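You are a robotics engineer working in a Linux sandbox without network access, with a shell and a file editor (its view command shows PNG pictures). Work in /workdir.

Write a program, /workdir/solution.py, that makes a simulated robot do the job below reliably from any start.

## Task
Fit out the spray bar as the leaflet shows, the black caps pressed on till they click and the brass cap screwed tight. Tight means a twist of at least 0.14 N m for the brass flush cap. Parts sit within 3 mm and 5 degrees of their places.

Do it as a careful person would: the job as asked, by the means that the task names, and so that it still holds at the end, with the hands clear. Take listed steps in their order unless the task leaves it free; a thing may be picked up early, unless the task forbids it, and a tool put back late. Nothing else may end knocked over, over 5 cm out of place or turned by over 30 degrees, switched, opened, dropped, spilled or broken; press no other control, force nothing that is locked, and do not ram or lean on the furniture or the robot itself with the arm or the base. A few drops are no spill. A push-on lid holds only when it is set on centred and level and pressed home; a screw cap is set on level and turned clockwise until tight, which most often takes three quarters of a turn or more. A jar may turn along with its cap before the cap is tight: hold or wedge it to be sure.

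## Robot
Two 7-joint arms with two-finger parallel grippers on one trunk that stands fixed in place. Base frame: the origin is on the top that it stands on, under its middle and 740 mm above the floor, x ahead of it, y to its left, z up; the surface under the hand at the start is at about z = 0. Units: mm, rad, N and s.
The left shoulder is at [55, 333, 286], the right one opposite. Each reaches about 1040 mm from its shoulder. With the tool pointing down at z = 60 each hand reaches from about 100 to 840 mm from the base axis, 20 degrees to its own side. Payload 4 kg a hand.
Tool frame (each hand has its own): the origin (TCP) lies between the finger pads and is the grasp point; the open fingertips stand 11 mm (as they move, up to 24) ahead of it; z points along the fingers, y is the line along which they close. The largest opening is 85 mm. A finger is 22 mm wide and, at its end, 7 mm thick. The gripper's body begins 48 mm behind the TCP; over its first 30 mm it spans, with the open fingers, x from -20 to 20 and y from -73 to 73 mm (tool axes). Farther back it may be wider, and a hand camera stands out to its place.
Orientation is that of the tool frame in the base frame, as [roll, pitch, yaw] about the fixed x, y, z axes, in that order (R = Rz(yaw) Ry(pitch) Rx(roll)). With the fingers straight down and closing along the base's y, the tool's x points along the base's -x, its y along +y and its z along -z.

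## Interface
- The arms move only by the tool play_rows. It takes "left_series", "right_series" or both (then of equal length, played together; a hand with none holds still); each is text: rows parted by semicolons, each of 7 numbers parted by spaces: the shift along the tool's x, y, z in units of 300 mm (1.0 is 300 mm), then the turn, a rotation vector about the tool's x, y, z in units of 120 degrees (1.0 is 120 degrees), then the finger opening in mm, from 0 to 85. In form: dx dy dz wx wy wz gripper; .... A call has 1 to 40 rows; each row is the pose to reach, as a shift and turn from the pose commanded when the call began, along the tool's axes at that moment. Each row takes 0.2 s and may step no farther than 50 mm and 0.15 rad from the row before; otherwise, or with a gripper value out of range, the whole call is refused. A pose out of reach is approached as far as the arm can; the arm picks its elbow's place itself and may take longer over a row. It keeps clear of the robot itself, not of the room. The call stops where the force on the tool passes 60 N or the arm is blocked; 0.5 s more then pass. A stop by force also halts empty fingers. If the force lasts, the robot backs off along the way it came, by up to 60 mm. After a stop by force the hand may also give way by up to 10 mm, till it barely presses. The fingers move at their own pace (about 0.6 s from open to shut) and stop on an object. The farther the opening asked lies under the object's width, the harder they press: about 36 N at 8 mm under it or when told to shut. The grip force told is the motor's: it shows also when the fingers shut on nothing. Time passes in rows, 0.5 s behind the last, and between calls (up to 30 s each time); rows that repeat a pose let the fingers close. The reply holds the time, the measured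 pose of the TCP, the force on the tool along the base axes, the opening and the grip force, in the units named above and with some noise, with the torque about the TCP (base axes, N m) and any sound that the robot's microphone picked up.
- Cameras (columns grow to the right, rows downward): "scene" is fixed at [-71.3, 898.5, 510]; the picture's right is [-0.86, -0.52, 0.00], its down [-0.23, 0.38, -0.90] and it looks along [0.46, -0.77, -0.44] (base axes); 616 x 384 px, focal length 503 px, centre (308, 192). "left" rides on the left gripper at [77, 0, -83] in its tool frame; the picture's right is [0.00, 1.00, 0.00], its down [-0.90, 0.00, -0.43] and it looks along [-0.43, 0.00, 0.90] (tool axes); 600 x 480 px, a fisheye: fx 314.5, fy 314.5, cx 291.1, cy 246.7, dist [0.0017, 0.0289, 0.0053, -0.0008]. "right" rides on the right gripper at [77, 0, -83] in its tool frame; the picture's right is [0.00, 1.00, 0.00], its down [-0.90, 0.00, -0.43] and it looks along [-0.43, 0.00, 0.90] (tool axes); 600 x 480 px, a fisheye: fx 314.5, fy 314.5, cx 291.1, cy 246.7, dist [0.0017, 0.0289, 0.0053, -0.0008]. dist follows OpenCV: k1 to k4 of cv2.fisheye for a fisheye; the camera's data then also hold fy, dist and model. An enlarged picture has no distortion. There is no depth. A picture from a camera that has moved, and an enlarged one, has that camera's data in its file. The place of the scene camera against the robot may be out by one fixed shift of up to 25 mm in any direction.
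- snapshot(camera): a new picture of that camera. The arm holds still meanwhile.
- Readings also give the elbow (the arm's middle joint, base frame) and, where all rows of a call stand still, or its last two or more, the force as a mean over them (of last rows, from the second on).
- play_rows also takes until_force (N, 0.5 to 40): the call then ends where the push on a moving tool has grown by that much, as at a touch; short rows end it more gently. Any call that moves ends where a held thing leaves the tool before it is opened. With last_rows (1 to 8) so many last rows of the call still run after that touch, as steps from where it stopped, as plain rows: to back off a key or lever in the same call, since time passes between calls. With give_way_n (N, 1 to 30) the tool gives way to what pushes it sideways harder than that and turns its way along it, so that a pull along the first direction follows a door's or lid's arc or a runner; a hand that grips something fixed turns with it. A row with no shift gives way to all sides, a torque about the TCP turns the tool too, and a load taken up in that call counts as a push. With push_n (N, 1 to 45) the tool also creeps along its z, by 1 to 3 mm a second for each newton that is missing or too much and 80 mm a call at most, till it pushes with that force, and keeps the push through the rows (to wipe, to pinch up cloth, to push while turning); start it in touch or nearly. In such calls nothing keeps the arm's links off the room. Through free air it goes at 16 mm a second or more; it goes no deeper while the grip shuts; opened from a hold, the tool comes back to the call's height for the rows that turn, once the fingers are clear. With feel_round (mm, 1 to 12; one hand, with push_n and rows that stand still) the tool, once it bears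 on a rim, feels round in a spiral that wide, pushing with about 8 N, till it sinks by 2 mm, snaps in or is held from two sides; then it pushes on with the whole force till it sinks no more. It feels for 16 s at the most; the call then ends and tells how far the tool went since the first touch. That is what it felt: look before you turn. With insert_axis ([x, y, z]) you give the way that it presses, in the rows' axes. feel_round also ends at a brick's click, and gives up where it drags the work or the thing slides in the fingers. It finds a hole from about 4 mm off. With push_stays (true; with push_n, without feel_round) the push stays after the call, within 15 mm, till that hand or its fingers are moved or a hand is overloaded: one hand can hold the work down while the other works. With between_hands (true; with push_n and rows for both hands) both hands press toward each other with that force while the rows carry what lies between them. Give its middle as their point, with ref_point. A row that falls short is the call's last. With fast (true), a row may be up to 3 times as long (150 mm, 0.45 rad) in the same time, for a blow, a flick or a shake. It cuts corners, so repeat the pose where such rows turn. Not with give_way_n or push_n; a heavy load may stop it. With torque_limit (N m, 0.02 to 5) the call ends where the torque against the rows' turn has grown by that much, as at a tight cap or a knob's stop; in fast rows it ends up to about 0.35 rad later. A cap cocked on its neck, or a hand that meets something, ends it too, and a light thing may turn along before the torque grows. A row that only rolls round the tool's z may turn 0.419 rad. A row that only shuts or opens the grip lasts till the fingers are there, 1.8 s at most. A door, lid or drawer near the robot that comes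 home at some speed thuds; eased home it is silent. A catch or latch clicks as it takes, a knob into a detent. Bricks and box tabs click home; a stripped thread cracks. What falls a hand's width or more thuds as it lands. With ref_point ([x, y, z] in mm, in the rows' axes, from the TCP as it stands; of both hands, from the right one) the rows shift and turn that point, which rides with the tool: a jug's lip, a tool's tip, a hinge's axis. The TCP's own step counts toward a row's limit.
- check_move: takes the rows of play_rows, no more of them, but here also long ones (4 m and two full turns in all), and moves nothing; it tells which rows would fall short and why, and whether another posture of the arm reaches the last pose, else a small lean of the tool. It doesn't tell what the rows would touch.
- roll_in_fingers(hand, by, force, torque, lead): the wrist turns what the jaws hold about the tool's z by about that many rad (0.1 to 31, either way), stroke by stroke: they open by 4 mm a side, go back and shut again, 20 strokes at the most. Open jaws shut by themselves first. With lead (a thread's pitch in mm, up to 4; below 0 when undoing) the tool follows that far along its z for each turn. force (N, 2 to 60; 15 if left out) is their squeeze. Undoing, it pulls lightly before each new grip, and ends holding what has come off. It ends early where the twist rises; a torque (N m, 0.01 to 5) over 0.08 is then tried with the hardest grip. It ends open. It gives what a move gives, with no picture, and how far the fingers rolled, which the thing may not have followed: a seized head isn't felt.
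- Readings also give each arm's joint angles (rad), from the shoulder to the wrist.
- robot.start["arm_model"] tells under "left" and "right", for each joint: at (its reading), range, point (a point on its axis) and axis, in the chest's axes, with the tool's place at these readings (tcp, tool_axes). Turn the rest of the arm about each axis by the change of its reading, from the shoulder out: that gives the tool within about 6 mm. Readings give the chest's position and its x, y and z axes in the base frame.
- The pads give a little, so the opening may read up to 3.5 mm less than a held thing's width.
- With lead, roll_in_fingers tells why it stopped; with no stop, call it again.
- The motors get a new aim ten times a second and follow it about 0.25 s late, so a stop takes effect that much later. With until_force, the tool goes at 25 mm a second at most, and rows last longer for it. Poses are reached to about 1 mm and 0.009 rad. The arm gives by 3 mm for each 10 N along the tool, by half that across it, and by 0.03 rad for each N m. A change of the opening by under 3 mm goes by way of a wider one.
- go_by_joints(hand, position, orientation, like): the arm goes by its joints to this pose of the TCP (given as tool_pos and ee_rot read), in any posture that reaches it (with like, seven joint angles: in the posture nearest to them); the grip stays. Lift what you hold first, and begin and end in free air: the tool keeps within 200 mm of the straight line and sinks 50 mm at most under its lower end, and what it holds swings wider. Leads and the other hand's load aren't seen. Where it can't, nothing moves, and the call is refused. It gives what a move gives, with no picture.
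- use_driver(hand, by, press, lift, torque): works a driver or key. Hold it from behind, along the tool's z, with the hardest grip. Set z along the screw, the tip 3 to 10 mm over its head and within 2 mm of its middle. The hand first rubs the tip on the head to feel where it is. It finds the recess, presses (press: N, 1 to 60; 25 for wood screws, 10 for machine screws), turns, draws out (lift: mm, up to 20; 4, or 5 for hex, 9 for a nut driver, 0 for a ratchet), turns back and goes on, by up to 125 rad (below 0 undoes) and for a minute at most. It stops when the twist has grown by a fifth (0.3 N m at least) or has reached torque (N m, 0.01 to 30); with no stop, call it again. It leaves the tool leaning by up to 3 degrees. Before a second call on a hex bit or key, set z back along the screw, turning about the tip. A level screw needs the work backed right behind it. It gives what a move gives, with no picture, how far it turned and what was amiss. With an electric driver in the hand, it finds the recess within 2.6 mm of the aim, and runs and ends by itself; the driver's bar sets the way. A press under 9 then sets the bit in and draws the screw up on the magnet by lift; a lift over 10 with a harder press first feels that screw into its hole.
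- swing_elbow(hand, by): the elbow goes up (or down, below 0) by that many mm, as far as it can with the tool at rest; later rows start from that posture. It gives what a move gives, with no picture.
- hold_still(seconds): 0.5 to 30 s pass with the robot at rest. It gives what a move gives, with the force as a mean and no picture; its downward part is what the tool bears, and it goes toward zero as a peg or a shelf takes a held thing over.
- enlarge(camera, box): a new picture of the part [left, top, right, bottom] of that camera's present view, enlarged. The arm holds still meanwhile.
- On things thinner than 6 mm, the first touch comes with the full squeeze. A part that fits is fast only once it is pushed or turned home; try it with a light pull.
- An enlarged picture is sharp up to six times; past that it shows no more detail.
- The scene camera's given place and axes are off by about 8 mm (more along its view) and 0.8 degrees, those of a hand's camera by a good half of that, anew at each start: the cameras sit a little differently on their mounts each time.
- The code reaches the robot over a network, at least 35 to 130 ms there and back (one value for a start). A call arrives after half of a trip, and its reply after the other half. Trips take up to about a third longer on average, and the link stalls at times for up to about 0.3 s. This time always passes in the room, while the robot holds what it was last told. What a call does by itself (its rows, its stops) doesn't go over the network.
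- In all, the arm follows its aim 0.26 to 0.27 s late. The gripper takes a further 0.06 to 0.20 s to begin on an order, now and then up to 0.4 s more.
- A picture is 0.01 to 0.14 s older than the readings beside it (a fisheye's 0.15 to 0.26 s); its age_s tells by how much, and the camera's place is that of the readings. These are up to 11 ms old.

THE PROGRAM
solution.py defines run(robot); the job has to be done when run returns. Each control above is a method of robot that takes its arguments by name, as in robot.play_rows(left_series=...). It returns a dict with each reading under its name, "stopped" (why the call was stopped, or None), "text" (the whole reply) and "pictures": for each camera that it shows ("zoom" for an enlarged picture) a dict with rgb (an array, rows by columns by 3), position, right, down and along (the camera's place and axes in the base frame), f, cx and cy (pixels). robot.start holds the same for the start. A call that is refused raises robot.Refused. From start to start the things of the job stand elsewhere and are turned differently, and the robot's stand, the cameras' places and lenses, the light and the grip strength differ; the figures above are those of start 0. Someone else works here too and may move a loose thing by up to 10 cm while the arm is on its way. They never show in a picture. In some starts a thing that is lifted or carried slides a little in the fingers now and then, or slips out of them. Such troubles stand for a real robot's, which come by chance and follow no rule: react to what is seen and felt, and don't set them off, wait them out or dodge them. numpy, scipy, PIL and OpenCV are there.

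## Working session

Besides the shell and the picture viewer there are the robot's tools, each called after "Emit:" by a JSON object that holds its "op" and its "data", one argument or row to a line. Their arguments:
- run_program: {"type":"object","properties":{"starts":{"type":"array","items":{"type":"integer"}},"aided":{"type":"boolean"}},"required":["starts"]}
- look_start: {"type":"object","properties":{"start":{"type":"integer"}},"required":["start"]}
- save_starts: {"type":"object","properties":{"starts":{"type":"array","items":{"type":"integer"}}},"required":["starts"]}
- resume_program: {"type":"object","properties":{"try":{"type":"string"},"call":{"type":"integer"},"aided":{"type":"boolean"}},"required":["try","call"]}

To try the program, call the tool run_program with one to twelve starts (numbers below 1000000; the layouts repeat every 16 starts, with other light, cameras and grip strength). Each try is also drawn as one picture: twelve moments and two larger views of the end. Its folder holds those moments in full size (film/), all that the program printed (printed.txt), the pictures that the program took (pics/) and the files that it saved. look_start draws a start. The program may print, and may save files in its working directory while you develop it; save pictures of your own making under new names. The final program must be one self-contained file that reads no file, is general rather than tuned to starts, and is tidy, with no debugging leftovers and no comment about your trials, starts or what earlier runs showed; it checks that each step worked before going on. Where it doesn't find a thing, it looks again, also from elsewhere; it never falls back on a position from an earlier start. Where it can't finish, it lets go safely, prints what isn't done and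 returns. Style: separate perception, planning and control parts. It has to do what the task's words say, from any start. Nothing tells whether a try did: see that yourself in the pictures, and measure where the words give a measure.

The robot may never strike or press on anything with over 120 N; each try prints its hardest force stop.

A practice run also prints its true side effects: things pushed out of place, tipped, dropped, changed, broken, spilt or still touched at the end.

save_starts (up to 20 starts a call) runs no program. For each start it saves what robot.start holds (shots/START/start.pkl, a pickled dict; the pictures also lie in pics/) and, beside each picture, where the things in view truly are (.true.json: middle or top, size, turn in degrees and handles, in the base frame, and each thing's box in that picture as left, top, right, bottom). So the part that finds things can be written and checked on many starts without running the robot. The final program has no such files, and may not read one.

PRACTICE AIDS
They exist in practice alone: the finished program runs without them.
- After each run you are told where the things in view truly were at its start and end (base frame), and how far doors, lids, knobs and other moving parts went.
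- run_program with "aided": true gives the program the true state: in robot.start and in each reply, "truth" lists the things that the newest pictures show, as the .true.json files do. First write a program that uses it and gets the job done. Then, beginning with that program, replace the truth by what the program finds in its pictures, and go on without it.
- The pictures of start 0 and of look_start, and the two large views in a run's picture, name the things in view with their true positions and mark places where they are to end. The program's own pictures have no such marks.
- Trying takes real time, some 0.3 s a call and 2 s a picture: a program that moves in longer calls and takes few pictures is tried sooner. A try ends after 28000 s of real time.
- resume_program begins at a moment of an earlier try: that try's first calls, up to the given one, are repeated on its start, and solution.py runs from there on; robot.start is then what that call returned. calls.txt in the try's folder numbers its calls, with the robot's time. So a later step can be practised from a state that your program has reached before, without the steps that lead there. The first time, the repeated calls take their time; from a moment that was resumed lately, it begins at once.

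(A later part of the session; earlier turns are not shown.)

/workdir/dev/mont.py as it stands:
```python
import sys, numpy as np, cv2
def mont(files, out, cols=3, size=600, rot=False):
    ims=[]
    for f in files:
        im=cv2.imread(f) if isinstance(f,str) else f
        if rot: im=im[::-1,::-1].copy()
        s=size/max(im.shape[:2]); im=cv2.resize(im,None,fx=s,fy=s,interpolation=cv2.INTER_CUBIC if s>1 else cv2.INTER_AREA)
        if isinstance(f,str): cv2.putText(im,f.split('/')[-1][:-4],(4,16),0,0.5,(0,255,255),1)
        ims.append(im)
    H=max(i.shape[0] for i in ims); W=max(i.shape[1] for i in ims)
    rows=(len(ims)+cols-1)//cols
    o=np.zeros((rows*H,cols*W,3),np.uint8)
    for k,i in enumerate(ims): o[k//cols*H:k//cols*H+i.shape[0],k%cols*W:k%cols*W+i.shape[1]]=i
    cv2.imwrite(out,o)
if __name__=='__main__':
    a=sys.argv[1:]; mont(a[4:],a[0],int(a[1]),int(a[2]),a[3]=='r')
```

```bash
cd /workdir; sed -n 301,560p src/3_planning.py
```

```text
    cost = 0.04 * (13 - contact) + 0.06 * overhang + 0.03 * np.abs(middles[:, 0] - aside) + 0.04 * abs(aside)
    best = np.where(allowed, cost, np.inf).argmin()
    return cost[best], Part(kind, feet[best], axis)


def stands_straight(part):
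    return abs(part.axis[2]) > np.cos(0.03)


@lru_cache(maxsize=None)
def holds(kind, tilt, direct):
    """Grips on a part that tilts so far from upright towards the tool's heading, each as
    (cost, the tool's lean, the part in the tool frame, its width)."""
    shape, found = SHAPES[kind], []
    for lean in np.radians(np.arange(-40, 61, 10)):
        axis = (level(0) * np.sin(tilt) + UP * np.cos(tilt)) @ Pose(UP, 0, lean).rotation
        leans = np.abs([lean, np.arctan2(axis[0], -axis[2])])
        if direct and leans[1] > MOST_LEAN:
            continue
        for band in shape.bands + ([] if direct else shape.spare_bands):
            for aside in (0, -5, 5):
                laid = lay_pads(kind, lean, axis, band, aside)
                if laid is None or any(np.allclose(laid[1].foot, grip[2].foot) for grip in found):
                    continue
                if not direct or free_length(laid[1], 2 * band[0]) > 2.3:
                    found.append((laid[0] + 0.3 * leans.sum() + 0.6 * leans @ leans, lean, laid[1], 2 * band[0]))
    return found


def square_grips(part, heading, direct):
    """Yields (cost, pose, held part, width) with the pads flat on the part. Direct ones let it be stood upright."""
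    if stands_straight(part):
        yaws = np.radians(np.arange(0, 360, 15)) + heading
    else:
        yaws = bearing_of(part.axis) + np.array([0, np.pi])
    for yaw in yaws:
        tilt = round(np.arctan2(part.axis @ level(yaw), part.axis[2]), 2)
        for cost, lean, held, width in holds(part.kind, tilt, direct):
            yield cost, Pose.putting(held.middle, part.middle, yaw, lean), held, width


def skew_grips(part):
    """Yields the like for pinches across the corners of a lying part, which serve only to get it out of a tight spot."""
    body = part.surface
    for skew in np.radians(np.r_[20:161:10, 200:341:10]) if abs(part.axis[2]) < 0.5 else ():
        for lean in np.radians([0, -12, 12]):
            yaw = bearing_of(part.axis) + skew
            closing = level(yaw + np.pi / 2)
            ends = body[[(body @ closing).argmin(), (body @ closing).argmax()]]
            width = (ends[1] - ends[0]) @ closing
            for aside in (0, -2, 2, -4, 4):
                tip = ends.mean(0) + aside * level(yaw)
                tip[2] = part.lowest() + 2.5 + PAD_HALF_WIDTH * abs(np.sin(lean))
                pose = Pose.putting(UP * fingertip(width), tip, yaw, lean)
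                if np.abs((ends - pose.position) @ pose.rotation[:, 0]).max() < PAD_HALF_WIDTH - 0.5:
                    yield abs(np.cos(skew)) + abs(lean) + 0.05 * abs(aside), pose, pose.to_tool(part), width


def grasps(part, grips, poses_now, busy, solids):
    """Yields the grips that either hand can take, the best first. The fingers may go as deep into a
    solid as the part seems to, for the thing itself can't be there."""
    least_gap = np.clip(1 + min(solid.distance(part.surface).min() for solid in solids), -2.5, 0.5)
    options = [(cost + tight + 0.4 * (hand != busy), Grasp(hand, pose, held, width, width + room))
               for cost, pose, held, width in grips for room, tight in ((14, 0), (7, 0.3)) for hand in SIDE]

    def surcharge(grasp):
        poses = [grasp.pose, grasp.pose.raised(OVER_GRASP), grasp.pose.raised(80)]
        line_of_sight = np.linspace(grasp.held.middle, CAMERA_PLACE, 16)[4:]
        hidden = clearance(grasp.hand, grasp.pose, line_of_sight, solids) < 6
        return effort(grasp.hand, poses, (grasp.opening, grasp.width), solids, least_gap) + 0.8 * hidden \
            + 0.05 * turning(grasp.hand, poses_now[grasp.hand], grasp.pose)

    return cheapest(options, surcharge)


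def is_like(grasp, other):
    near = np.linalg.norm(grasp.pose.position - other.pose.position) < 12
    return grasp.hand == other.hand and near and grasp.pose.angle_to(other.pose) < 0.3


def grasp_on(grasp, part):
    """The grasp's pose, moved on to the part as it has now been located."""
    yaw = grasp.pose.yaw
    if not stands_straight(part):
        yaw += wrap(2 * (bearing_of(part.axis) - bearing_of(grasp.pose.to_room(grasp.held).axis))) / 2
    return Pose.putting(grasp.held.middle, part.middle, yaw, grasp.pose.lean)


def over_entry(pose, held):
    """The pose from which the held part is lowered on to its seat."""
    seat = SEATS[held.shape]
    return pose.raised(seat.clear - seat.rest + OVER_ENTRY)


def placings(hand, held, width, now, scene, ports, but_part=None, ahead=False):
    """Yields ways to set a held part on one of the ports, best with the fingers either side of the bar.
    Planning ahead, it leaves room for the part to sit a little differently in the fingers."""
    bar, lean, options = scene.bars[hand], swing(held), []
    least_gap, least_slack = (2.0, 0.18) if ahead else (0.8, 0.05)
    for port in ports if abs(lean) < MOST_LEAN + 0.15 else ():
        for angle in np.radians(np.arange(0, 360, 15)):
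            pose = Pose.putting(held.foot, bar.port(port, SEATS[held.shape].rest), bar.bearing + angle, lean)
            cost = 0.5 * abs(np.sin(angle)) + 0.04 * turning(hand, now, pose)
            options.append((cost + 0.001 * np.linalg.norm(pose.position - now.position), Placing(pose, port)))

    def surcharge(placing):
        poses = [placing.pose, over_entry(placing.pose, held), placing.pose.raised(70)]
        return effort(hand, poses, (width + 9,), scene.solids(but_part, placing.port), least_gap, least_slack)

    return cheapest(options, surcharge)


def direct_tasks(part, poses_now, busy, scene, ports, but_part):
    """Yields grasps on the part, each with a placing on one of the ports."""
    hopeless = set()
    grips = square_grips(part, poses_now[busy].yaw, direct=True)
    for grasp in islice(grasps(part, grips, poses_now, busy, scene.solids(but_part)), 80):
        if (grasp.hand, grasp.held) not in hopeless:
            onward = placings(grasp.hand, grasp.held, grasp.width, grasp.pose, scene, ports, but_part, ahead=True)
            placing = next(onward, None)
            if placing is None:
                hopeless.add((grasp.hand, grasp.held))
            else:
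                yield grasp, placing


def free_spots(hand, near, scene, solids, count):
    """Places on the table with room around them, well apart, each with its cost."""
    spots = corners(np.arange(120, 661, 30), SIDE[hand] * np.arange(-150, 661, 30), (10,))
    reach = np.linalg.norm((spots - SHOULDERS[hand])[:, :2], axis=1)
    room = np.min([solid.distance(spots) for solid in solids], axis=0)
    if scene.table is not None:
        room = np.minimum(room, -scene.table.distance(spots) - 40)
    costs = 0.015 * np.maximum(100 - room, 0) + 0.001 * np.linalg.norm(spots - near, axis=1)
    costs[(reach < 280) | (reach > 620) | (room < 35)] = np.inf
    for _ in range(count):
        best = costs.argmin()
        if np.isfinite(costs[best]):
            yield costs[best], spots[best]
        costs[np.linalg.norm(spots - spots[best], axis=1) < 80] = np.inf


def layings(hand, held, width, now, scene, ports=(), but_part=None):
    """Yields ways to put a held part down in a free place, upright if it can be. With ports, only
    those after which it can be taken straight to one of them."""
    solids, on_its_side = scene.solids(but_part), np.pi / 2 - held.shape.lying[0]
    leans = [(wrap(swing(held) + tilt), tilt != 0) for tilt in (0, on_its_side, -on_its_side)]
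    options = []
    for lean, lying in leans if is_square(held) else [(now.lean, True)]:
        level_pose = Pose(np.zeros(3), 0, lean)
        laid = level_pose.to_room(held)
        under = max(laid.lowest() + 1 - (tool_skin(width) @ level_pose.rotation[2]).min(), 0)
        if abs(lean) > MOST_LEAN or under > (8 if lying else 2):
            continue
        for spot_cost, spot in free_spots(hand, now.position, scene, solids, 14):
            for yaw in np.radians(np.arange(0, 360, 30)):
                pose = Pose.putting(held.middle, np.r_[spot[:2], laid.middle[2] - laid.lowest()], yaw, lean)
                cost = spot_cost + 2 * lying + 0.1 * under + 0.05 * turning(hand, now, pose)
                options.append((cost, (Placing(pose.raised(under), None), pose.to_room(held))))

    def surcharge(option):
        placing, part = option
        cost = effort(hand, [placing.pose, placing.pose.raised(60)], (width + 12,), solids, 5)
        for rolled_by in (-0.12, 0.12) if ports and np.isfinite(cost) else ():
            spin, poses = about_z(rolled_by), dict.fromkeys(SIDE, placing.pose)
            laid = part.moved(spin, part.middle - spin @ part.middle)
            grasp, onward = next(direct_tasks(laid, poses, hand, scene, ports, but_part), (None, None))
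            if grasp is None:
                return np.inf
            cost += 0.5 * (strain(grasp.hand, grasp.pose) + strain(grasp.hand, onward.pose))
        return cost

    return (placing for placing, _ in cheapest(options, surcharge))


def tasks(part, poses_now, busy, scene, ports):
    """Yields (grasp, placing): those that bring the part on to a port, then those that put it down in a better way."""
    yield from islice(direct_tasks(part, poses_now, busy, scene, ports, part), 12)
    for grips in (square_grips(part, poses_now[busy].yaw, direct=False), skew_grips(part)):
        tried = set()
        for grasp in islice(grasps(part, grips, poses_now, busy, scene.solids(part)), 60):
            if (grasp.hand, grasp.held) not in tried and len(tried) < 10:
                tried.add((grasp.hand, grasp.held))
                placing = next(layings(grasp.hand, grasp.held, grasp.width, grasp.pose, scene, ports, part), None)
                if placing is not None:
                    yield grasp, placing


STROKE, SCREWING_OPENING = 1.7, 2 * FLUSH_CAP.radius + 8


def screwing_poses(hand, scene):
    """Yields poses from which a clockwise stroke on the flush cap stays clear of its neighbour."""
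    bar, options = scene.bars[hand], []
    for across in (bar.bearing, bar.bearing + np.pi):
        for off in np.radians([0, -8, 8]):
            z = SEATS[FLUSH_CAP].rest + 2 + fingertip(2 * FLUSH_CAP.radius)
            options.append((abs(off), Pose(bar.port(FLUSH_PORT, z), across + off + STROKE / 2)))
    solids = scene.solids(but_port=FLUSH_PORT)

    def surcharge(start):
        stroke = [Pose(start.position, start.yaw - angle) for angle in np.linspace(0, STROKE, 10)]
        if turning(hand, stroke[0], stroke[-1]) > np.pi:
            return np.inf
        return effort(hand, stroke, (SCREWING_OPENING,), solids, 1.0)

    return cheapest(options, surcharge)


# ---- Poses to look from ----

CRUISING_HEIGHT = 380.0


def home(hand, wall):
    """A high pose out of the other arm's way and well off the wall."""
    side = SIDE[hand]
    poses = [Pose(SHOULDERS[hand] + radius * level(side * bearing), side * np.pi / 2).at_height(CRUISING_HEIGHT)
             for bearing in (0.35, 0, -0.35, -0.7) for radius in (330, 240)]
    return max(poses, key=lambda pose: clearance(hand, pose, tool_skin(85), wall, 60))


def survey_poses(hand, round_, wall):
    """High poses whose wide pictures cover this hand's half of the table; each round has others."""
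    x, shift, turned = [(380, 0, 0.0), (270, 110, 0.5), (480, 50, -0.4)][round_ % 3]
    side, poses = SIDE[hand], []
    for y in (500, 260, 20):
        options = [Pose([x + forward, side * (y + shift), 340], side * (np.pi / 2 + turned)) for forward in (0, 50, -100)]
        poses += [pose for pose in options
                  if slack(hand, pose) > 0.2 and clearance(hand, pose, tool_skin(85), wall, 50) >= 50][:1]
    return poses


def viewpoints(hand, point, now, solids, height, over, yaws=None):
    """Yields poses from which the camera sees the point. It lies `height` ahead of the TCP and
    `over` towards the camera's side."""
    options = []
    for yaw in now.yaw + np.radians(np.arange(0, 360, 20)) if yaws is None else yaws:
        for lean in np.radians([0, -12, 12, -24, 24, -36, 36]):
            for share in (1.0, 0.5, 0.0):
                pose = Pose.putting(np.array([over * share, 0, height]), point, yaw, lean)
                cost = 1.5 * abs(lean) + 0.5 * (1 - share) + 0.08 * turning(hand, now, pose)
                options.append((cost, pose))
    return cheapest(options, lambda pose: effort(hand, [pose], (85,), solids, 5))


def calibration_sights(bar):
    """What a hand looks at to calibrate its camera: (point, height, over, yaws), far and near,
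    from across the bar and from both its ends."""
    spread = np.radians([0, -20, 20])
    across = np.r_[bar.bearing + np.pi / 2 + spread, bar.bearing - np.pi / 2 + spread]
    return [(bar.port(2.5), 190, 60, across), (bar.port(1.2), 50, 0, bar.bearing + spread),
            (bar.port(0.6), 70, 30, across), (bar.port(4.2), 70, 30, across),
            (bar.port(3.7), 50, 0, bar.bearing + np.pi + spread)]
```

```bash
cd /workdir; sed -n 1,350p src/4_control.py
```

```text
# ======================================================================================
# Control: the arms and the job
# ======================================================================================

class Trouble(Exception):
    """An attempt went wrong in a way that a fresh look may mend."""


class GiveUp(Exception):
    """The job can't be taken further."""


WIDE_OPEN, HOLD_TOLERANCE = 85.0, 3.0
AXIAL_STIFFNESS = 3.3
AIMED_TWIST, SURE_TWIST = 1.5 * TIGHT_TWIST, 1.25 * TIGHT_TWIST
ELBOW_UP = [0, 0.3, 0, 1.5, 0, 1.3, 1.57]


def has_clicked(reply):
    return any(sound in (reply.get("heard") or "") for sound in ("snap", "click"))


class Arm:
    """One arm with its gripper and camera. `held` is the part in its fingers, in the tool frame."""

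    def __init__(self, robot, hand, readings):
        self.robot, self.hand, self.readings = robot, hand, readings
        self.camera = Camera(robot.start["pictures"][hand])
        self.other = None
        self.grip, self.held, self.held_width, self.held_excess = WIDE_OPEN, None, 0.0, 0.0
        self.offset = np.zeros(3)

    def read(self, name):
        return np.array(self.readings[f"{self.hand}_{name}"], float)

    @property
    def pose(self):
        """The tool's pose, in the same terms as the pictures of its camera."""
        return Pose.of(self.read("tool_pos") + self.offset, Rotation.from_euler("xyz", self.read("ee_rot")).as_matrix())

    @property
    def width(self):
        return float(self.read("grip_width"))

    def has_hold(self):
        return self.held is not None and abs(self.width - self.held_width) < HOLD_TOLERANCE

    def outline(self):
        pose = self.pose
        return [block @ pose.rotation.T + pose.position for block in finger_blocks(self.width) + HAND_BLOCKS]

    def series(self, poses):
        """The poses as rows; a turn that passes half a circle is carried on the same way round."""
        start, rows, spin = self.pose, [], np.zeros(3)
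        for pose in poses:
            shift = (pose.position - start.position) @ start.rotation
            short = Rotation.from_matrix(start.rotation.T @ pose.rotation).as_rotvec()
            spin = min(short, short - 2 * np.pi * unit(short), key=lambda v: np.linalg.norm(v - spin))
            rows.append(" ".join(f"{value:.6f}" for value in (*shift / 300, *spin / np.radians(120), self.grip)))
        return {f"{self.hand}_series": "; ".join(rows)}

    def play(self, poses, **options):
        """Plays the poses as rows and returns the last reply."""
        while True:
            start = self.pose
            count = next((i for i, pose in enumerate(poses[:40]) if start.angle_to(pose) > 2.9), 40)
            try:
                reply = self.robot.play_rows(**self.series(poses[:count]), **options)
            except self.robot.Refused as refusal:
                raise Trouble(f"a move was refused: {refusal}") from refusal
            self.readings.update(reply)
            poses = poses[count:]
            if self.held is not None and not self.has_hold():
                raise Trouble(f"the {self.held.kind} slipped out of the fingers")
            if reply["stopped"] or not poses:
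                return reply

    def move(self, way, **options):
        """Follows the way to its end, or raises Trouble."""
        tolerance = 6 + 0.015 * np.linalg.norm(way[-1].position - self.pose.position)
        reply = self.play(way + way[-1:], **options)
        pose = self.pose
        if np.linalg.norm(pose.position - way[-1].position) > tolerance or pose.angle_to(way[-1]) > 0.04:
            raise Trouble(f"the {self.hand} hand did not get there: {reply['stopped'] or 'out of reach'}")

    def line_up(self, goal):
        """Goes to a near pose and corrects until the tool stands closely over it."""
        for _ in range(3):
            reply = self.play(line(self.pose, goal, 5), until_force=5)
            if reply["stopped"] or np.linalg.norm((self.pose.position - goal.position)[:2]) < 0.45:
                return

    def rise(self, by):
        goal = self.pose.raised(by)
        reply = self.play(line(self.pose, goal, 25))
        if reply["stopped"] or self.pose.position[2] < goal.position[2] - 15:
            raise Trouble(f"the {self.hand} hand did not come up: {reply['stopped'] or 'out of reach'}")

    def is_held_down(self):
        """Whether what the fingers hold withstands a light pull."""
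        return bool(self.play(line(self.pose, self.pose.raised(8), 2), until_force=8)["stopped"])

    def twist_up_to(self, aim):
        """Turns slowly clockwise, seen from above, until the twist reaches the aim. Returns the twist reached."""
        self.play([self.pose] * 3)
        poses = rolled(self.pose, 0.7, 0.02)
        reply = self.play(poses + poses[-1:] * 3, torque_limit=max(aim + self.read("wrist_torque")[2], 0.05))
        return aim if "torque" in (reply["stopped"] or "") else -float(self.read("wrist_torque")[2])

        self.grip = min(opening, WIDE_OPEN)
        self.play([self.pose])

    def let_go(self, opening):
        self.held = None
        self.set_grip(opening)

    def reaches(self, poses):
        """Whether the robot finds that it can pass through the poses."""
        every = -(-len(poses) // 40)
        try:
            return "fall short" not in self.robot.check_move(**self.series(poses[::-every][::-1]))["text"]
        except self.robot.Refused:
            return False

    def is_contorted(self):
        joints = self.read("joint angles")
        askew = joints[0] + SIDE[self.hand] * posture(self.hand, self.pose).bearing
        return max(abs(askew), abs(joints[2]), abs(joints[4])) > 1.5

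    def raise_elbow(self):
        if abs(self.read("joint angles")[2]) > 0.7:
            self.readings.update(self.robot.swing_elbow(hand=self.hand, by=200))

    def wound_yaw(self):
        """The tool's yaw, with the whole turns that the last joint tells."""
        near = posture(self.hand, self.pose).bearing + SIDE[self.hand] * (np.pi - self.read("joint angles")[6])
        return near + wrap(self.pose.yaw - near)

    def go_by_joints(self, pose):
        angles = Rotation.from_matrix(pose.rotation).as_euler("xyz")
        self.readings.update(self.robot.go_by_joints(
            hand=self.hand, position=pose.position.tolist(), orientation=angles.tolist(), like=ELBOW_UP))

    def _view(self, picture):
        view = View(picture, self.camera, self.width, self.other.outline())
        self.offset = view.tool_position - self.read("tool_pos")
        return view

    def look_around(self, reply=None):
        """A wide picture: a new one, or the one in a reply that is at hand."""
        picture = (reply or self.robot.snapshot(camera=self.hand))["pictures"][self.hand]
        if len(self.camera.table_tints) < 4:
            self.camera.learn_table(picture["rgb"])
        return self._view(picture)

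    def look_at(self, point, radius):
        """An enlarged picture of the space within the radius of the point."""
        pose = self.pose
        sight = self.camera.sight(pose.position, pose.rotation)
        half = np.clip(radius * sight.scale(point), 50, 200)
        centre = np.clip(sight.project(point), half, self.camera.size - half)
        box = [int(value) for value in (*(centre - half), *(centre + half))]
        return self._view(self.robot.enlarge(camera=self.hand, box=box)["pictures"]["zoom"])


Task = namedtuple("Task", "arm grasp placing")


class Job:
    """Works through the leaflet, checking each step before the next."""

    SPARE_ATTEMPTS, MOST_SETBACKS, MOST_SEARCHES, MOST_STROKES = 20, 3, 4, 24

    def __init__(self, robot):
        self.robot, readings = robot, dict(robot.start)
        self.arms = {hand: Arm(robot, hand, readings) for hand in SIDE}
        self.arms["left"].other, self.arms["right"].other = self.arms["right"], self.arms["left"]
        self.scene = Scene()
        self.active = None
        self.surveys, self.searches = 0, 0
        self.setbacks, self.failed_grasps = [], []
        self.twist = 0.0

    def run(self):
        self.persist(self.get_ready)
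        views = self.persist(self.look_for_bar)
        for arm in (self.active, self.active.other):
            self.persist(self.calibrate, arm)
        self.scene.survey(views)
        for step in STEPS[:-1]:
            self.do_step(step)
        self.persist(self.fit_flush_cap)

    def persist(self, action, *arguments, attempts=4):
        for _ in range(attempts):
            try:
                return action(*arguments)
            except Trouble as trouble:
                self.recover(trouble)
        raise GiveUp(f"{action.__name__} failed {attempts} times")

    def unfinished(self):
        missing = [f"{kind} on port {port + 1}" for step in STEPS for port, kind in self.open_ports(step).items()]
        return missing + ([] if self.twist >= TIGHT_TWIST else ["tightening the brass cap"])

    # ---- Getting about ----

    def get_ready(self):
        """Lifts both hands over everything and brings them home, the outer one first."""
        self.scene.find_tall_things([arm.look_around(self.robot.start) for arm in self.arms.values()])
        for arm in sorted(self.arms.values(), key=lambda arm: -SIDE[arm.hand] * arm.pose.position[1]):
            lifted, goal = arm.pose.at_height(CRUISING_HEIGHT), home(arm.hand, self.scene.wall)
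            arm.play(line(arm.pose, lifted) + line(lifted, goal, whole_turn=wound_yaw(arm.hand, goal) - arm.wound_yaw()))
            self.straighten(arm)

    def use(self, arm):
        """Sends the other arm home, so that only one is over the table."""
        if self.active is not None and self.active is not arm:
            self.park(self.active)
        self.active = arm
        return arm

    def park(self, arm):
        """Brings the hand home; a contorted arm gets there without turning its last joint."""
        goal = home(arm.hand, self.scene.wall)
        arm.raise_elbow()
        if arm.is_contorted():
            swung = posture(arm.hand, goal).bearing - posture(arm.hand, arm.pose).bearing
            self.travel(arm, Pose(goal.position, arm.pose.yaw + swung))
            self.straighten(arm)
        self.travel(arm, goal)
        self.straighten(arm)

    def straighten(self, arm):
        """Brings the elbow of an arm that is at home up again, if it has strayed."""
        if arm.is_contorted():
            try:
                arm.go_by_joints(home(arm.hand, self.scene.wall))
            except self.robot.Refused as refusal:
                print(f"The {arm.hand} elbow stays where it is: {refusal}")

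    def find_way(self, arm, goal, beyond=()):
        """A clear way to the goal that the robot confirms along with the poses beyond it, or None."""
        points = tool_skin(arm.held_width if arm.held is not None else max(arm.width, arm.grip), arm.held)
        for way in islice(ways(arm.hand, arm.pose, goal, points, self.scene.solids()), 4):
            if arm.reaches(way + list(beyond)):
                return way
        return None

    def travel(self, arm, goal):
        way = self.find_way(arm, goal)
        if way is None:
            raise Trouble(f"no clear way for the {arm.hand} hand")
        arm.move(way)

    def travel_to_any(self, arm, goals, most=6):
        for goal in islice(goals, most):
            way = self.find_way(arm, goal)
            if way is not None:
                arm.move(way)
                return True
        return False

    def recover(self, trouble):
        """Frees the hand after a failed attempt and looks at what is under it."""
        print(f"Trying again: {trouble}")
        arm = self.active
        if arm is None:
            return
        try:
            self.free(arm)
            if arm.pose.position[2] < 230:
                arm.play(line(arm.pose, arm.pose.at_height(230), 25))
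            if arm.is_contorted():
                self.park(arm)
            if arm.hand in self.scene.bars:
                self.scene.update_parts(arm.look_around())
        except Trouble as further:
            print(f"While recovering: {further}")

    def free(self, arm):
        """Lifts the hand off the work and puts down what it holds, unless that is stuck fast."""
        if arm.has_hold() and arm.pose.position[2] < 150:
            if arm.play(line(arm.pose, arm.pose.at_height(150), 5), until_force=15)["stopped"]:
                arm.held = None
        if arm.has_hold():
            self.put_down(arm)
        arm.let_go(max(arm.width + 6, 24))
        if arm.pose.position[2] < 150:
            arm.play(line(arm.pose, arm.pose.at_height(150), 25))

    # ---- Looking ----

    def look_over_table(self):
        """Wide pictures of the whole table from both hands."""
        views = []
        round_, self.surveys = self.surveys, self.surveys + 1
        for arm in sorted(self.arms.values(), key=lambda arm: arm is not self.active):
            self.use(arm).grip = WIDE_OPEN
            for pose in survey_poses(arm.hand, round_, self.scene.wall):
                if self.travel_to_any(arm, [pose, pose.shifted([30, 0, 0])]):
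                    views.append(arm.look_around())
        if not views:
            raise Trouble("no view of the table")
        return views

    def look_for_bar(self):
        views = self.look_over_table()
        self.scene.find_tall_things(views)
        self.scene.bar = find_bar(views)
        if self.scene.bar is None:
            raise Trouble("the bar was not seen")
        return views

    def survey(self):
        self.scene.survey(self.look_over_table())

    def calibrate(self, arm):
        """Finds how the arm's camera sits and where the ports are for this arm."""
        self.use(arm).grip = WIDE_OPEN
        views, bar = [], self.scene.bar
        for point, height, over, yaws in calibration_sights(bar):
            if self.travel_to_any(arm, viewpoints(arm.hand, point, arm.pose, self.scene.solids(), height, over, yaws)):
                views.append(arm.look_at(point, 155 if height > 100 else 110))
        if len(views) < 4:
            raise Trouble("too few views of the bar")
        if not self.scene.bars:
            bar = orient_bar(views, calibrate(views, bar, range(1, FLUSH_PORT))[1])
            if bar is None:
                raise Trouble("the ends of the bar can't be told apart")
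        mount, bar, misfit = calibrate(views, bar, range(FLUSH_PORT))
        if misfit > 0.8:
            raise Trouble("the views of the bar disagree")
        arm.camera.mount, self.scene.bar, self.scene.bars[arm.hand] = mount, bar, bar

    def examine(self, part, arm):
        """Goes over the part and locates it closely. Returns it with the picture."""
        scene = self.scene
        # From straight above, a black cap's glossy sides mirror the table.
        over = -10 if part.shape is QUICK_CAP else 70
        for arm in (arm, arm.other):
            self.use(arm).grip = 50.0
            if self.travel_to_any(arm, viewpoints(arm.hand, part.middle, arm.pose, scene.solids(), 140, over)):
                break
        else:
            raise Trouble(f"no view of a {part.kind}")
        wide = arm.look_around()
```

```bash
cd /workdir; sed -n 351,700p src/4_control.py; cat dev/trace.py dev/lib.py
```

```text
        if scene.furniture_has_moved(wide):
            self.survey()
            return None, None
        scene.update_parts(wide)
        near = [p for p in scene.loose if p.kind in lookalikes(part.kind) and apart(p, part) < 40]
        if not near:
            raise Trouble(f"a {part.kind} is no longer where it was")
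        part = min(near, key=lambda p: apart(p, part))
        view = arm.look_at(part.middle, 40)
        fit = locate([view], lookalikes(part.kind), part.middle, scene.floors(part))
        if fit.quality < PLAIN_FIT - 0.15:
            scene.dismiss(part)
            raise Trouble(f"what looked like a {part.kind} is none")
        scene.replace(part, fit.part, 1.0)
        return fit.part, view

    # ---- One step of the leaflet ----

    def open_ports(self, step):
        return {port: kind for port, kind in step.items() if all(p.kind != kind for p in self.scene.fitted[port])}

    def do_step(self, step):
        attempts = 2 * len(step) + self.SPARE_ATTEMPTS
        while self.open_ports(step):
            attempts -= 1
            if attempts < 0:
                raise GiveUp("too many attempts failed")
            try:
                self.fit_next(self.open_ports(step))
                if not self.open_ports(step) and FLUSH_PORT not in step:
                    self.inspect()
            except Trouble as trouble:
                self.recover(trouble)

    def choose(self, kinds):
        """The part to take next, or None: best one on the active hand's side that has given no trouble."""
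        def troubles(part):
            return sum(apart(part, other) < 20 for other in self.setbacks)

        def cost(part):
            switch = hand_for(part.middle, self.active.hand) != self.active.hand
            off_bar = np.linalg.norm(part.middle - self.scene.bar.origin)
            return 2 * troubles(part) + switch + 4 * (part.kind not in kinds) + off_bar / 1000

        def worth_a_look(part):
            doubtful = self.scene.loose[part] > 1.0 and any(kind in kinds for kind in lookalikes(part.kind))
            return (part.kind in kinds or doubtful) and troubles(part) < self.MOST_SETBACKS

        return min(filter(worth_a_look, self.scene.loose), key=cost, default=None)

    def fit_next(self, open_ports):
        self.active.raise_elbow()
        if self.active.is_contorted():
            self.park(self.active)
        part = self.choose(set(open_ports.values()))
        if part is None:
            self.search(open_ports)
            return
        self.setbacks.append(part)
        part, view = self.examine(part, self.arms[hand_for(part.middle, self.active.hand)])
        ports = [port for port, kind in open_ports.items() if part is not None and kind == part.kind]
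        if not ports:
            return
        port = self.scene.port_under(part)
        if port in ports and part.shape is not QUICK_CAP:
            del self.scene.loose[part]
            self.book(self.active, part.kind, port)
            return
        arm, _, placing = self.pick(part, view, ports)
        if port in ports and arm.is_held_down():
            self.leave(arm, port)
        else:
            arm.rise(45)
            if placing.port is None:
                if is_square(arm.held):
                    self.check_held(arm)
                self.put_down(arm, ports)
            else:
                self.place(arm, ports)
        self.setbacks.pop()

    def search(self, open_ports):
        """Looks for missing parts: all over the table, then on the ports, where one may have dropped in."""
        self.searches += 1
        if self.searches > self.MOST_SEARCHES:
            raise GiveUp(f"no {' or '.join(sorted(set(open_ports.values())))} was found")
        self.setbacks, self.failed_grasps = [], []
        self.survey()
        arm = self.active
        for port, kind in open_ports.items():
            part = self.scene.bars[arm.hand].seated(kind, port)
            if self.choose({kind}) is None and \
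                    self.travel_to_any(arm, viewpoints(arm.hand, part.middle, arm.pose, self.scene.solids(), 70, 0)):
                fit = fit_on_port(arm.look_at(part.middle, 32), part)
                if fit.quality > PLAIN_FIT:
                    self.scene.loose[fit.part] = 1.0

    def plan(self, part, ports):
        """An arm, a grasp and a placing for the part, and the way to it. If it can't go on to a
        port from where it lies, the task is to put it down in a better way first."""
        poses_now = {hand: arm.pose for hand, arm in self.arms.items()}
        for grasp, placing in tasks(part, poses_now, self.active.hand, self.scene, ports):
            if any(is_like(grasp, failed) for failed in self.failed_grasps):
                continue
            arm = self.use(self.arms[grasp.hand])
            arm.grip = grasp.opening
            lifted = grasp.pose.raised(80)
            onward = arc(arm.hand, lifted, placing.pose.raised(70)) + [placing.pose]
            way = self.find_way(arm, grasp.pose.raised(OVER_GRASP), [grasp.pose] * 3 + [lifted] + onward)
            if way is not None:
                return Task(arm, grasp, placing), way
        raise Trouble(f"no way to take a {part.kind}")

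    def approach(self, part, view, ports):
        """Brings a hand over the part and has a last look at it. Returns the task and the part."""
        for _ in range(3):
            task, way = self.plan(part, ports)
            self.failed_grasps.append(task.grasp)
            task.arm.move(way)
            close = task.arm.look_at(part.middle, 32)
            views = [view, close] if view.camera is close.camera else [close]
            fit = locate(views, [part.kind], part.middle, self.scene.floors(part))
            if fit.quality < PLAIN_FIT - 0.15:
                raise Trouble(f"the {part.kind} is not under the hand")
            self.scene.replace(part, fit.part, 1.0)
            if np.linalg.norm(fit.part.middle - part.middle) < 4 and fit.part.axis @ part.axis > np.cos(0.2):
                return task, fit.part
            self.failed_grasps.pop()
            part = fit.part
        raise Trouble(f"the {part.kind} could not be located")

    def pick(self, part, view, ports):
        """Grips the part and finds how it sits in the fingers. A grasp counts as failed until it holds."""
        task, part = self.approach(part, view, ports)
        arm, grasp, square = task.arm, task.grasp, is_square(task.grasp.held)
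        pose = grasp_on(grasp, part)
        above = pose.raised(OVER_GRASP - 6)
        arm.move(line(arm.pose, above) + line(above, pose, 5), until_force=5)
        arm.set_grip(0.0)
        if abs(arm.width - grasp.width) > HOLD_TOLERANCE if square else arm.width < 8:
            arm.set_grip(grasp.opening)
            raise Trouble(f"the fingers missed the {part.kind}")
        self.failed_grasps.pop()
        del self.scene.loose[part]
        arm.held, arm.held_width = arm.pose.to_tool(part), grasp.width if square else arm.width
        if square:
            view = arm.look_at(part.middle, 28)
            part, arm.held_excess = gauge_held_part(view, arm.pose.to_room(centred(arm.pose.to_tool(part))))
            arm.held = centred(arm.pose.to_tool(part))
        return task

    def check_held(self, arm):
        """Looks at the held part. Tells whether it has swung in the fingers."""
        view = arm.look_at(arm.pose.to_room(arm.held).middle, 28)
        expected = arm.pose.to_room(arm.held)
        part = follow_held_part(view, expected, arm.held_excess)
        if part is None:
            raise Trouble(f"the {expected.kind} does not sit in the fingers as it should")
        arm.held = centred(arm.pose.to_tool(part))
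        return part.axis @ expected.axis < np.cos(0.12)

    def put_down(self, arm, ports=()):
        """Puts the held part down on a free place, from where it can be taken to one of the ports."""
        for laying in islice(layings(arm.hand, arm.held, arm.held_width, arm.pose, self.scene, ports), 6):
            way = self.find_way(arm, laying.pose.raised(OVER_GRASP + 15), [laying.pose])
            if way is not None:
                arm.move(way)
                arm.play(line(arm.pose, laying.pose.raised(-1), 4), until_force=4)
                part = arm.pose.to_room(arm.held)
                arm.let_go(arm.held_width + 12)
                self.scene.loose[part] = 5.0
                arm.rise(60)
                return
        raise Trouble(f"no place to put the {arm.held.kind} down")

    def place(self, arm, ports):
        """Carries the held part to one of the ports and seats it."""
        placing = self.carry(arm, ports)
        clicked = self.seat(arm, placing)
        if arm.held.shape is QUICK_CAP and not clicked:
            self.press_home(arm)
        self.leave(arm, placing.port)

    def leave(self, arm, port):
        """Lets go of a part that has been seated, and checks it."""
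        part = self.book(arm, arm.held.kind, port)
        arm.let_go(arm.held_width + 9)
        arm.rise(50)
        self.check_port(arm, port, arm.look_at(part.middle, 32))

    def book(self, arm, kind, port):
        self.scene.fitted[port].append(self.scene.bars[arm.hand].seated(kind, port))
        self.searches = 0
        return self.scene.fitted[port][-1]

    def carry(self, arm, ports):
        """Brings the held part upright over a port, with its place in the fingers known."""
        for _ in range(4):
            for placing in islice(placings(arm.hand, arm.held, arm.held_width, arm.pose, self.scene, ports), 8):
                way = self.find_way(arm, over_entry(placing.pose, arm.held), [placing.pose])
                if way is not None:
                    break
            else:
                raise Trouble(f"no way to bring the {arm.held.kind} on to a port")
            arm.move(way)
            if not self.check_held(arm):
                return placing
        raise Trouble(f"the {arm.held.kind} keeps swinging in the fingers")

    def seat(self, arm, placing):
        """Lowers the held part on to its seat, feeling for it where it catches. Tells whether it clicked."""
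        seat, bar = SEATS[arm.held.shape], self.scene.bars[arm.hand]

        def aim(z):
            return Pose.putting(arm.held.foot, bar.port(placing.port, z), placing.pose.yaw, swing(arm.held))

        def height():
            return arm.pose.to_room(arm.held).foot[2]

        def lower(start):
            return arm.play(line(arm.pose, start, 3) + line(start, start.raised(seat.rest - 2 - height()), 3), until_force=9)

        def feel():
            down = (-UP @ arm.pose.rotation).round(4).tolist()
            return arm.play([arm.pose] * 2, push_n=9, feel_round=3, insert_axis=down)

        for _ in range(3):
            arm.line_up(aim(seat.entry + 2.5))
            for action in (lambda: lower(aim(height())), feel, lambda: lower(arm.pose), feel):
                reply = action()
                if height() < catching_height(arm.held, arm.held_width):
                    return has_clicked(reply)
            arm.rise(seat.clear + OVER_ENTRY - height())
            self.check_held(arm)
        raise Trouble(f"the {arm.held.kind} would not go on to port {placing.port + 1}")

    @staticmethod
    def press_home(arm):
        """Presses the held cap down till it clicks, or till it withstands a light pull."""
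        for push in (22, 30, 38):
            reply = arm.play(line(arm.pose, arm.pose.raised(-push / AXIAL_STIFFNESS), 2), until_force=push)
            if has_clicked(reply):
                return
            slack = max(arm.read("force")[2], 0) / AXIAL_STIFFNESS
            arm.play(line(arm.pose, arm.pose.raised(slack + 2), 1) + [arm.pose.raised(slack + 2)] * 2)
            if arm.read("force")[2] < -3:
                return
        raise Trouble("the black cap did not click")

    def check_port(self, arm, port, view, highest=None):
        """Checks the top part on a port, with a second look before it is given up as loose."""
        part = self.scene.bars[arm.hand].seated(self.scene.fitted[port][-1].kind, port)
        highest = highest or SEATS[part.shape].rest
        fit = fit_on_port(view, part)
        yaws = arm.pose.yaw + np.radians([-70, 70, -110, 110, 180])
        if not is_seated(fit, highest) and \
                self.travel_to_any(arm, viewpoints(arm.hand, part.middle, arm.pose, self.scene.solids(), 70, 0, yaws)):
            fit = fit_on_port(arm.look_at(part.middle, 32), part)
        if not is_seated(fit, highest):
            self.scene.fitted[port].pop()
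            if fit.quality > 0.1:
                self.scene.loose[fit.part] = 1.0
            raise Trouble(f"the {part.kind} does not sit on port {port + 1}")

    def inspect(self):
        """Looks once more at all the parts of a step."""
        arm = self.active
        for ports in ((3, 4), (0, 1, 2)):
            point = self.scene.bar.port(np.mean(ports), 75)
            if not self.travel_to_any(arm, viewpoints(arm.hand, point, arm.pose, self.scene.solids(), 80, 10)):
                raise Trouble("no view of the bar")
            view = arm.look_at(point, 70)
            for port in ports:
                self.check_port(arm, port, view)

    # ---- The brass cap ----

    def fit_flush_cap(self):
        """Sets the brass cap on, screws it tight and sees that it has gone right down."""
        self.do_step(STEPS[-1])
        arm, start = self.reach_flush_cap()
        twist = self.screw(arm, start)
        arm.rise(50)
        cap = self.scene.fitted[FLUSH_PORT][-1]
        self.check_port(arm, FLUSH_PORT, arm.look_at(cap.middle, 32), SEATS[FLUSH_CAP].home)
        if twist < SURE_TWIST:
            raise Trouble("the brass cap did not come tight")
        self.twist = twist

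    def reach_flush_cap(self):
        """Brings open fingers round the brass cap. Returns the arm and the pose at which a stroke starts."""
        for arm in (self.active, self.active.other):
            for start in screwing_poses(arm.hand, self.scene):
                self.use(arm).grip = SCREWING_OPENING
                way = self.find_way(arm, start.raised(40), [start] + line(start, Pose(start.position, start.yaw - STROKE)))
                if way is not None:
                    arm.move(way)
                    arm.move(line(arm.pose, start, 5), until_force=5)
                    return arm, start
        raise Trouble("no way to turn the brass cap")

    def screw(self, arm, start):
        """Runs the cap down with a light grip and, where that meets resistance or has long met none,
        goes on slowly with the hardest. Returns the twist that the cap has borne."""
        firmly, twist = False, 0.0
        for stroke in range(self.MOST_STROKES):
            arm.set_grip(0.0 if firmly else 2 * FLUSH_CAP.radius - 5)
            if abs(arm.width - 2 * FLUSH_CAP.radius) > HOLD_TOLERANCE:
                self.scene.fitted[FLUSH_PORT].clear()
                raise Trouble("the brass cap is not between the fingers")
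            if firmly:
                twist, firmly = arm.twist_up_to(AIMED_TWIST), False
            else:
                reply = arm.play(rolled(arm.pose.raised(-0.7), STROKE, 0.25), torque_limit=0.08)
                firmly = bool(reply["stopped"]) or stroke > self.MOST_STROKES / 2
            arm.set_grip(SCREWING_OPENING)
            if twist >= SURE_TWIST:
                break
            arm.move(rolled(arm.pose.at_height(start.position[2]), wrap(arm.pose.yaw - start.yaw), 0.4))
        return twist

    def withdraw(self):
        """Leaves both hands empty and clear of the work."""
        arm = self.active
        if arm is not None:
            try:
                self.free(arm)
                self.park(arm)
            except Trouble as trouble:
                print(f"While withdrawing: {trouble}")


def run(robot):
    job = Job(robot)
    try:
        job.run()
    except (GiveUp, Trouble) as reason:
        print(f"Stopping: {reason}.")
    job.withdraw()
    missing = job.unfinished()
    if missing:
        print("Not done: " + ", ".join(missing) + ".")
    else:
        print(f"The spray bar is fitted out; the brass cap took a twist of {job.twist:.2f} N m.")


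# ---- dev trace ----
import pickle, time, traceback
np.set_printoptions(precision=2, suppress=True, linewidth=200)
REC, LOG = [], []
def say(*a): LOG.append(' '.join(str(x) for x in a))
_print = print
def print(*a):
    say('!!', *a); _print(*a)
class Recorder:
    def __init__(s, robot):
        s.robot, s.start, s.Refused, s.n, s.t, s.pics = robot, robot.start, robot.Refused, 0, 0, 0
    def __getattr__(s, name):
        def call(**kw):
            s.n += 1
            try: r = getattr(s.robot, name)(**kw)
            except s.Refused as e:
                REC.append((name, kw, str(e))); say(s.n, name, 'REFUSED', e); raise
            q = dict(r)
            if r.get('pictures'):
                q['pictures'] = {k: dict(v, rgb=cv2.imencode('.png', v['rgb'])[1]) for k, v in r['pictures'].items()}
            REC.append((name, kw, q)); s.t = r.get('t', s.t)
            h = 'left' if 'left_series' in kw or kw.get('hand') == 'left' else 'right'
            if name == 'check_move':
                if 'fall short' in r['text']: say(s.n, '    check', r['text'][:200])
            elif name in ('snapshot', 'enlarge'): say(s.n, '   ', name, kw)
            else:
                rows = kw.get(h+'_series', '').split(';')
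                p = Pose.of(r[h+'_tool_pos'], Rotation.from_euler('xyz', r[h+'_ee_rot']).as_matrix())
                extra = {k: v for k, v in r.items() if not k.startswith(('left_', 'right_', 'chest', 'text', 'truth', 'pictures')) and 'allow a turn' not in k and not k.startswith('stopped in') and v is not None and k != 't'}
                say(s.n, '  t=%.1f' % s.t, name[:4], h[0], len(rows), {k: v for k, v in kw.items() if not k.endswith('series') and k not in ('like','orientation','position','hand')} or '', p.position.round(1), np.degrees(p.angles).round(1),
                    'F', r[h+'_force'], 'T', r[h+'_wrist_torque'], 'w', r[h+'_grip_width'], r[h+'_grip_force'], 'q', np.round(r[h+'_joint angles'], 1), {k: (v[11:17]+v[v.find('):')+1:][:26] if k=='stopped' else v) for k, v in extra.items()} or '')
            return r
        return call
Part.__repr__ = lambda p: '%s%s%s' % (p.kind, p.foot.round(1), p.axis.round(2))
Pose.__repr__ = lambda p: '%s%s' % (p.position.round(1), np.degrees(p.angles).round(0))
Bar.__repr__ = lambda b: 'Bar%s %.4f' % (b.origin[:2].round(2), b.bearing)
def traced(name, show=lambda a, r: r):
    f = globals()[name]
    def g(*a, **k):
        t = time.process_time(); r = f(*a, **k); say('     ', name, show(a, r), '%.1fs' % (time.process_time()-t)); return r
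    globals()[name] = g
for n in ('locate', 'fit_on_port', 'find_bar', 'find_leaflet', 'find_far_edge', 'find_racks', 'orient_bar'): traced(n)
traced('calibrate', lambda a, r: (r[0]*[1, 1, 1, 1e3, 1e3, 1e3], r[1], round(r[2], 2)))
traced('fit_held_part', lambda a, r: 'q %.2f shift %s tilt %s' % (r.quality, (r.part.foot-a[1].foot) @ a[0].tool_rotation, (r.part.axis-a[1].axis) @ a[0].tool_rotation))
def traced_method(cls, name, before=None, after=None):
    f = getattr(cls, name)
    def g(self, *a, **k):
        if before: say('>', name, before(self, a))
        t = time.process_time(); r = f(self, *a, **k)
        if after: say('<', name, after(self, r), '%.1fs' % (time.process_time()-t))
        return r
    g.__name__ = name; setattr(cls, name, g)
traced_method(Scene, 'survey', None, lambda s, r: (s.table.vertices[::2, :2].round().tolist(), sorted((p.kind, *map(int, p.foot[:2].round())) for p in s.loose)))
traced_method(Job, 'examine', lambda s, a: (a[0], a[1].hand))
traced_method(Job, 'plan', None, lambda s, r: (r[0].arm.hand, r[0].grasp, r[0].placing))
traced_method(Job, 'seat', lambda s, a: (a[0].held, a[1], s.scene.bars[a[0].hand].port(a[1].port), a[0].offset))
traced_method(Job, 'screw', lambda s, a: a[1], lambda s, r: r)
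traced_method(Job, 'search', lambda s, a: a[0])
traced_method(Job, 'put_down', lambda s, a: '')
BAR={}
_si=Scene.__init__
def _i(s): _si(s); s.bars=BAR
Scene.__init__=_i
traced('gauge_held_part', lambda a, r: 'excess %.1f' % r[1])
_run = run
def run(robot):
    t = time.time(); rec = Recorder(robot)
    try: _run(rec)
    except Exception: print(traceback.format_exc())
    finally:
        _print('sim %.0f s, real %.0f s, cpu %.0f s, calls %d' % (rec.t, time.time()-t, time.process_time(), rec.n))
        open('log.txt', 'w').write('\n'.join(LOG)+'\n')
        blob = pickle.dumps((dict(robot.start), REC))
        for i in range(0, len(blob), 25000000): open('rec.%02d' % (i//25000000), 'wb').write(blob[i:i+25000000])

_let_go = Arm.let_go
def let_go(self, opening):
    if self.held is not None:
        p = self.pose.to_room(self.held)
        k = min(range(6), key=lambda k: np.linalg.norm((BAR[self.hand].port(k)-p.foot)[:2]))
        say('  LETGO', self.hand, p.kind, k, 'foot-port', (p.foot-BAR[self.hand].port(k, 0)).round(1), 'F', self.read('force'), 'yaw', round(np.degrees(self.pose.yaw)), 'lean', round(np.degrees(self.pose.lean)))
    _let_go(self, opening)
Arm.let_go = let_go

def _save_state(job, name):
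    sc = job.scene
    state = dict(n=job.robot.n, active=job.active.hand, bars={h: (*b.origin[:2], b.bearing) for h, b in sc.bars.items()},
                 mounts={h: a.camera.mount for h, a in job.arms.items()}, tints={h: a.camera.table_tints for h, a in job.arms.items()},
                 lens={h: (a.camera.lens, a.camera.size) for h, a in job.arms.items()}, grips={h: a.grip for h, a in job.arms.items()},
                 offsets={h: a.offset for h, a in job.arms.items()}, readings={k: v for k, v in job.active.readings.items() if k.startswith(('left_', 'right_'))},
                 leaflet=sc.leaflet, table=sc.table.vertices if sc.table else None, wall=[w.vertices for w in sc.wall], racks=sc.racks,
                 loose=[(p.kind, p.foot, p.axis, e) for p, e in sc.loose.items()], fitted=[[p.kind for p in s] for s in sc.fitted])
    pickle.dump(state, open('state_%s.pkl' % name, 'wb')); say('STATE', name, 'after call', job.robot.n)
_do_step = Job.do_step
def do_step(self, step):
    import os
    if not os.path.exists('state_%d.pkl' % STEPS.index(step)): _save_state(self, str(STEPS.index(step)))
    _do_step(self, step)
Job.do_step = do_step
import glob,pickle,json,time,sys
for f in sorted(glob.glob('/workdir/src/*.py')): exec(compile(open(f).read(),f,'exec'))
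from mont import mont
np.set_printoptions(precision=2,suppress=True,linewidth=170)
def draw(view,part,label='',crop=True,gain=1.3):
    c=view.project(part.middle); h=28*view.scale(part.middle); s=400/(2*h)
    M=np.array([[s,0,200-s*c[0]],[0,s,200-s*c[1]]])
    im=cv2.convertScaleAbs(cv2.warpAffine(view.rgb[:,:,::-1].copy(),M,(400,400),flags=cv2.INTER_CUBIC),alpha=gain)
    e=part_edges(view,part,70)
    for p,o in zip(e.pixels,e.on_outline): cv2.circle(im,tuple(np.round((p@M[:,:2].T+M[:,2])*8).astype(int)),10,(255,0,255) if o else (255,255,0),-1,16,3)
    for i,l in enumerate(label.split('\n')): cv2.putText(im,l,(3,15+16*i),0,.5,(0,255,255),1)
    return im
def truth_of(i):
    T={}
    for c in ('scene','left','right'):
        for t in json.load(open(f'/workdir/shots/{i}/pics/000_{c}.true.json'))['things']: T[(t['name'],tuple(t['centre']))]=t
    return list(T.values())
KIND={'nozzle strainer':'strainer','red nozzle tip':'red tip','blue nozzle tip':'blue tip','yellow nozzle tip':'yellow tip','quick cap':'black cap','brass flush cap':'brass cap'}
def load(run):
    start,rec=pickle.loads(b''.join(open(f,'rb').read() for f in sorted(glob.glob(f'/workdir/runs/{run}/rec.*'))))
    for n,kw,r in rec:
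        if isinstance(r,dict):
            for p in (r.get('pictures') or {}).values(): p['rgb']=cv2.imdecode(p['rgb'],-1)
    return start,rec
def rot_of(r,h): return Rotation.from_euler('xyz',r[h+'_ee_rot']).as_matrix()
import re
class Fake:
    Refused=KeyError
    def __init__(s,start): s.start=start
def replay(run):
    """job with mounts from the log, and {call number: View}"""
    start,rec=load(run); job=Job(Fake(start)); V={}
    for a in job.arms.values(): a.look_around(start)
    log=open(f'/workdir/runs/{run}/log.txt').read().split('\n'); h=None
    for l in log:
        m=re.search(r"enlarge \{'camera': '(\w+)'",l)
        if m: h=m.group(1)
        if l.strip().startswith('calibrate'):
            x=[float(v) for v in re.findall(r'-?\d+\.\d*',l.replace('float64',''))]
            job.arms[h].camera.mount=np.array(x[:6])/[1,1,1,1e3,1e3,1e3]; job.scene.bar=job.scene.bars[h]=Bar(*x[6:9])
    for i,(n,kw,r) in enumerate(rec):
        if n=='snapshot': V[i+1]=job.arms[kw['camera']].look_around(r)
        elif n=='enlarge': V[i+1]=job.arms[kw['camera']]._view(r['pictures']['zoom'])
        elif isinstance(r,dict) and 'left_tool_pos' in r: job.arms['left'].readings.update(r)
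    return job,V,log
def logged_fits(log,name='locate'):
    n=None
    for l in log:
        m=re.match(r'(\d+) +enlarge',l)
        if m: n=int(m.group(1))
        m=re.search(name+r' Fit\(part=([a-z ]+)\[(.*?)\]\[(.*?)\], quality=([\d.]+)',l)
        if m: yield n,Part(m.group(1),np.array(m.group(2).split(),float),np.array(m.group(3).split(),float)),float(m.group(4))
```

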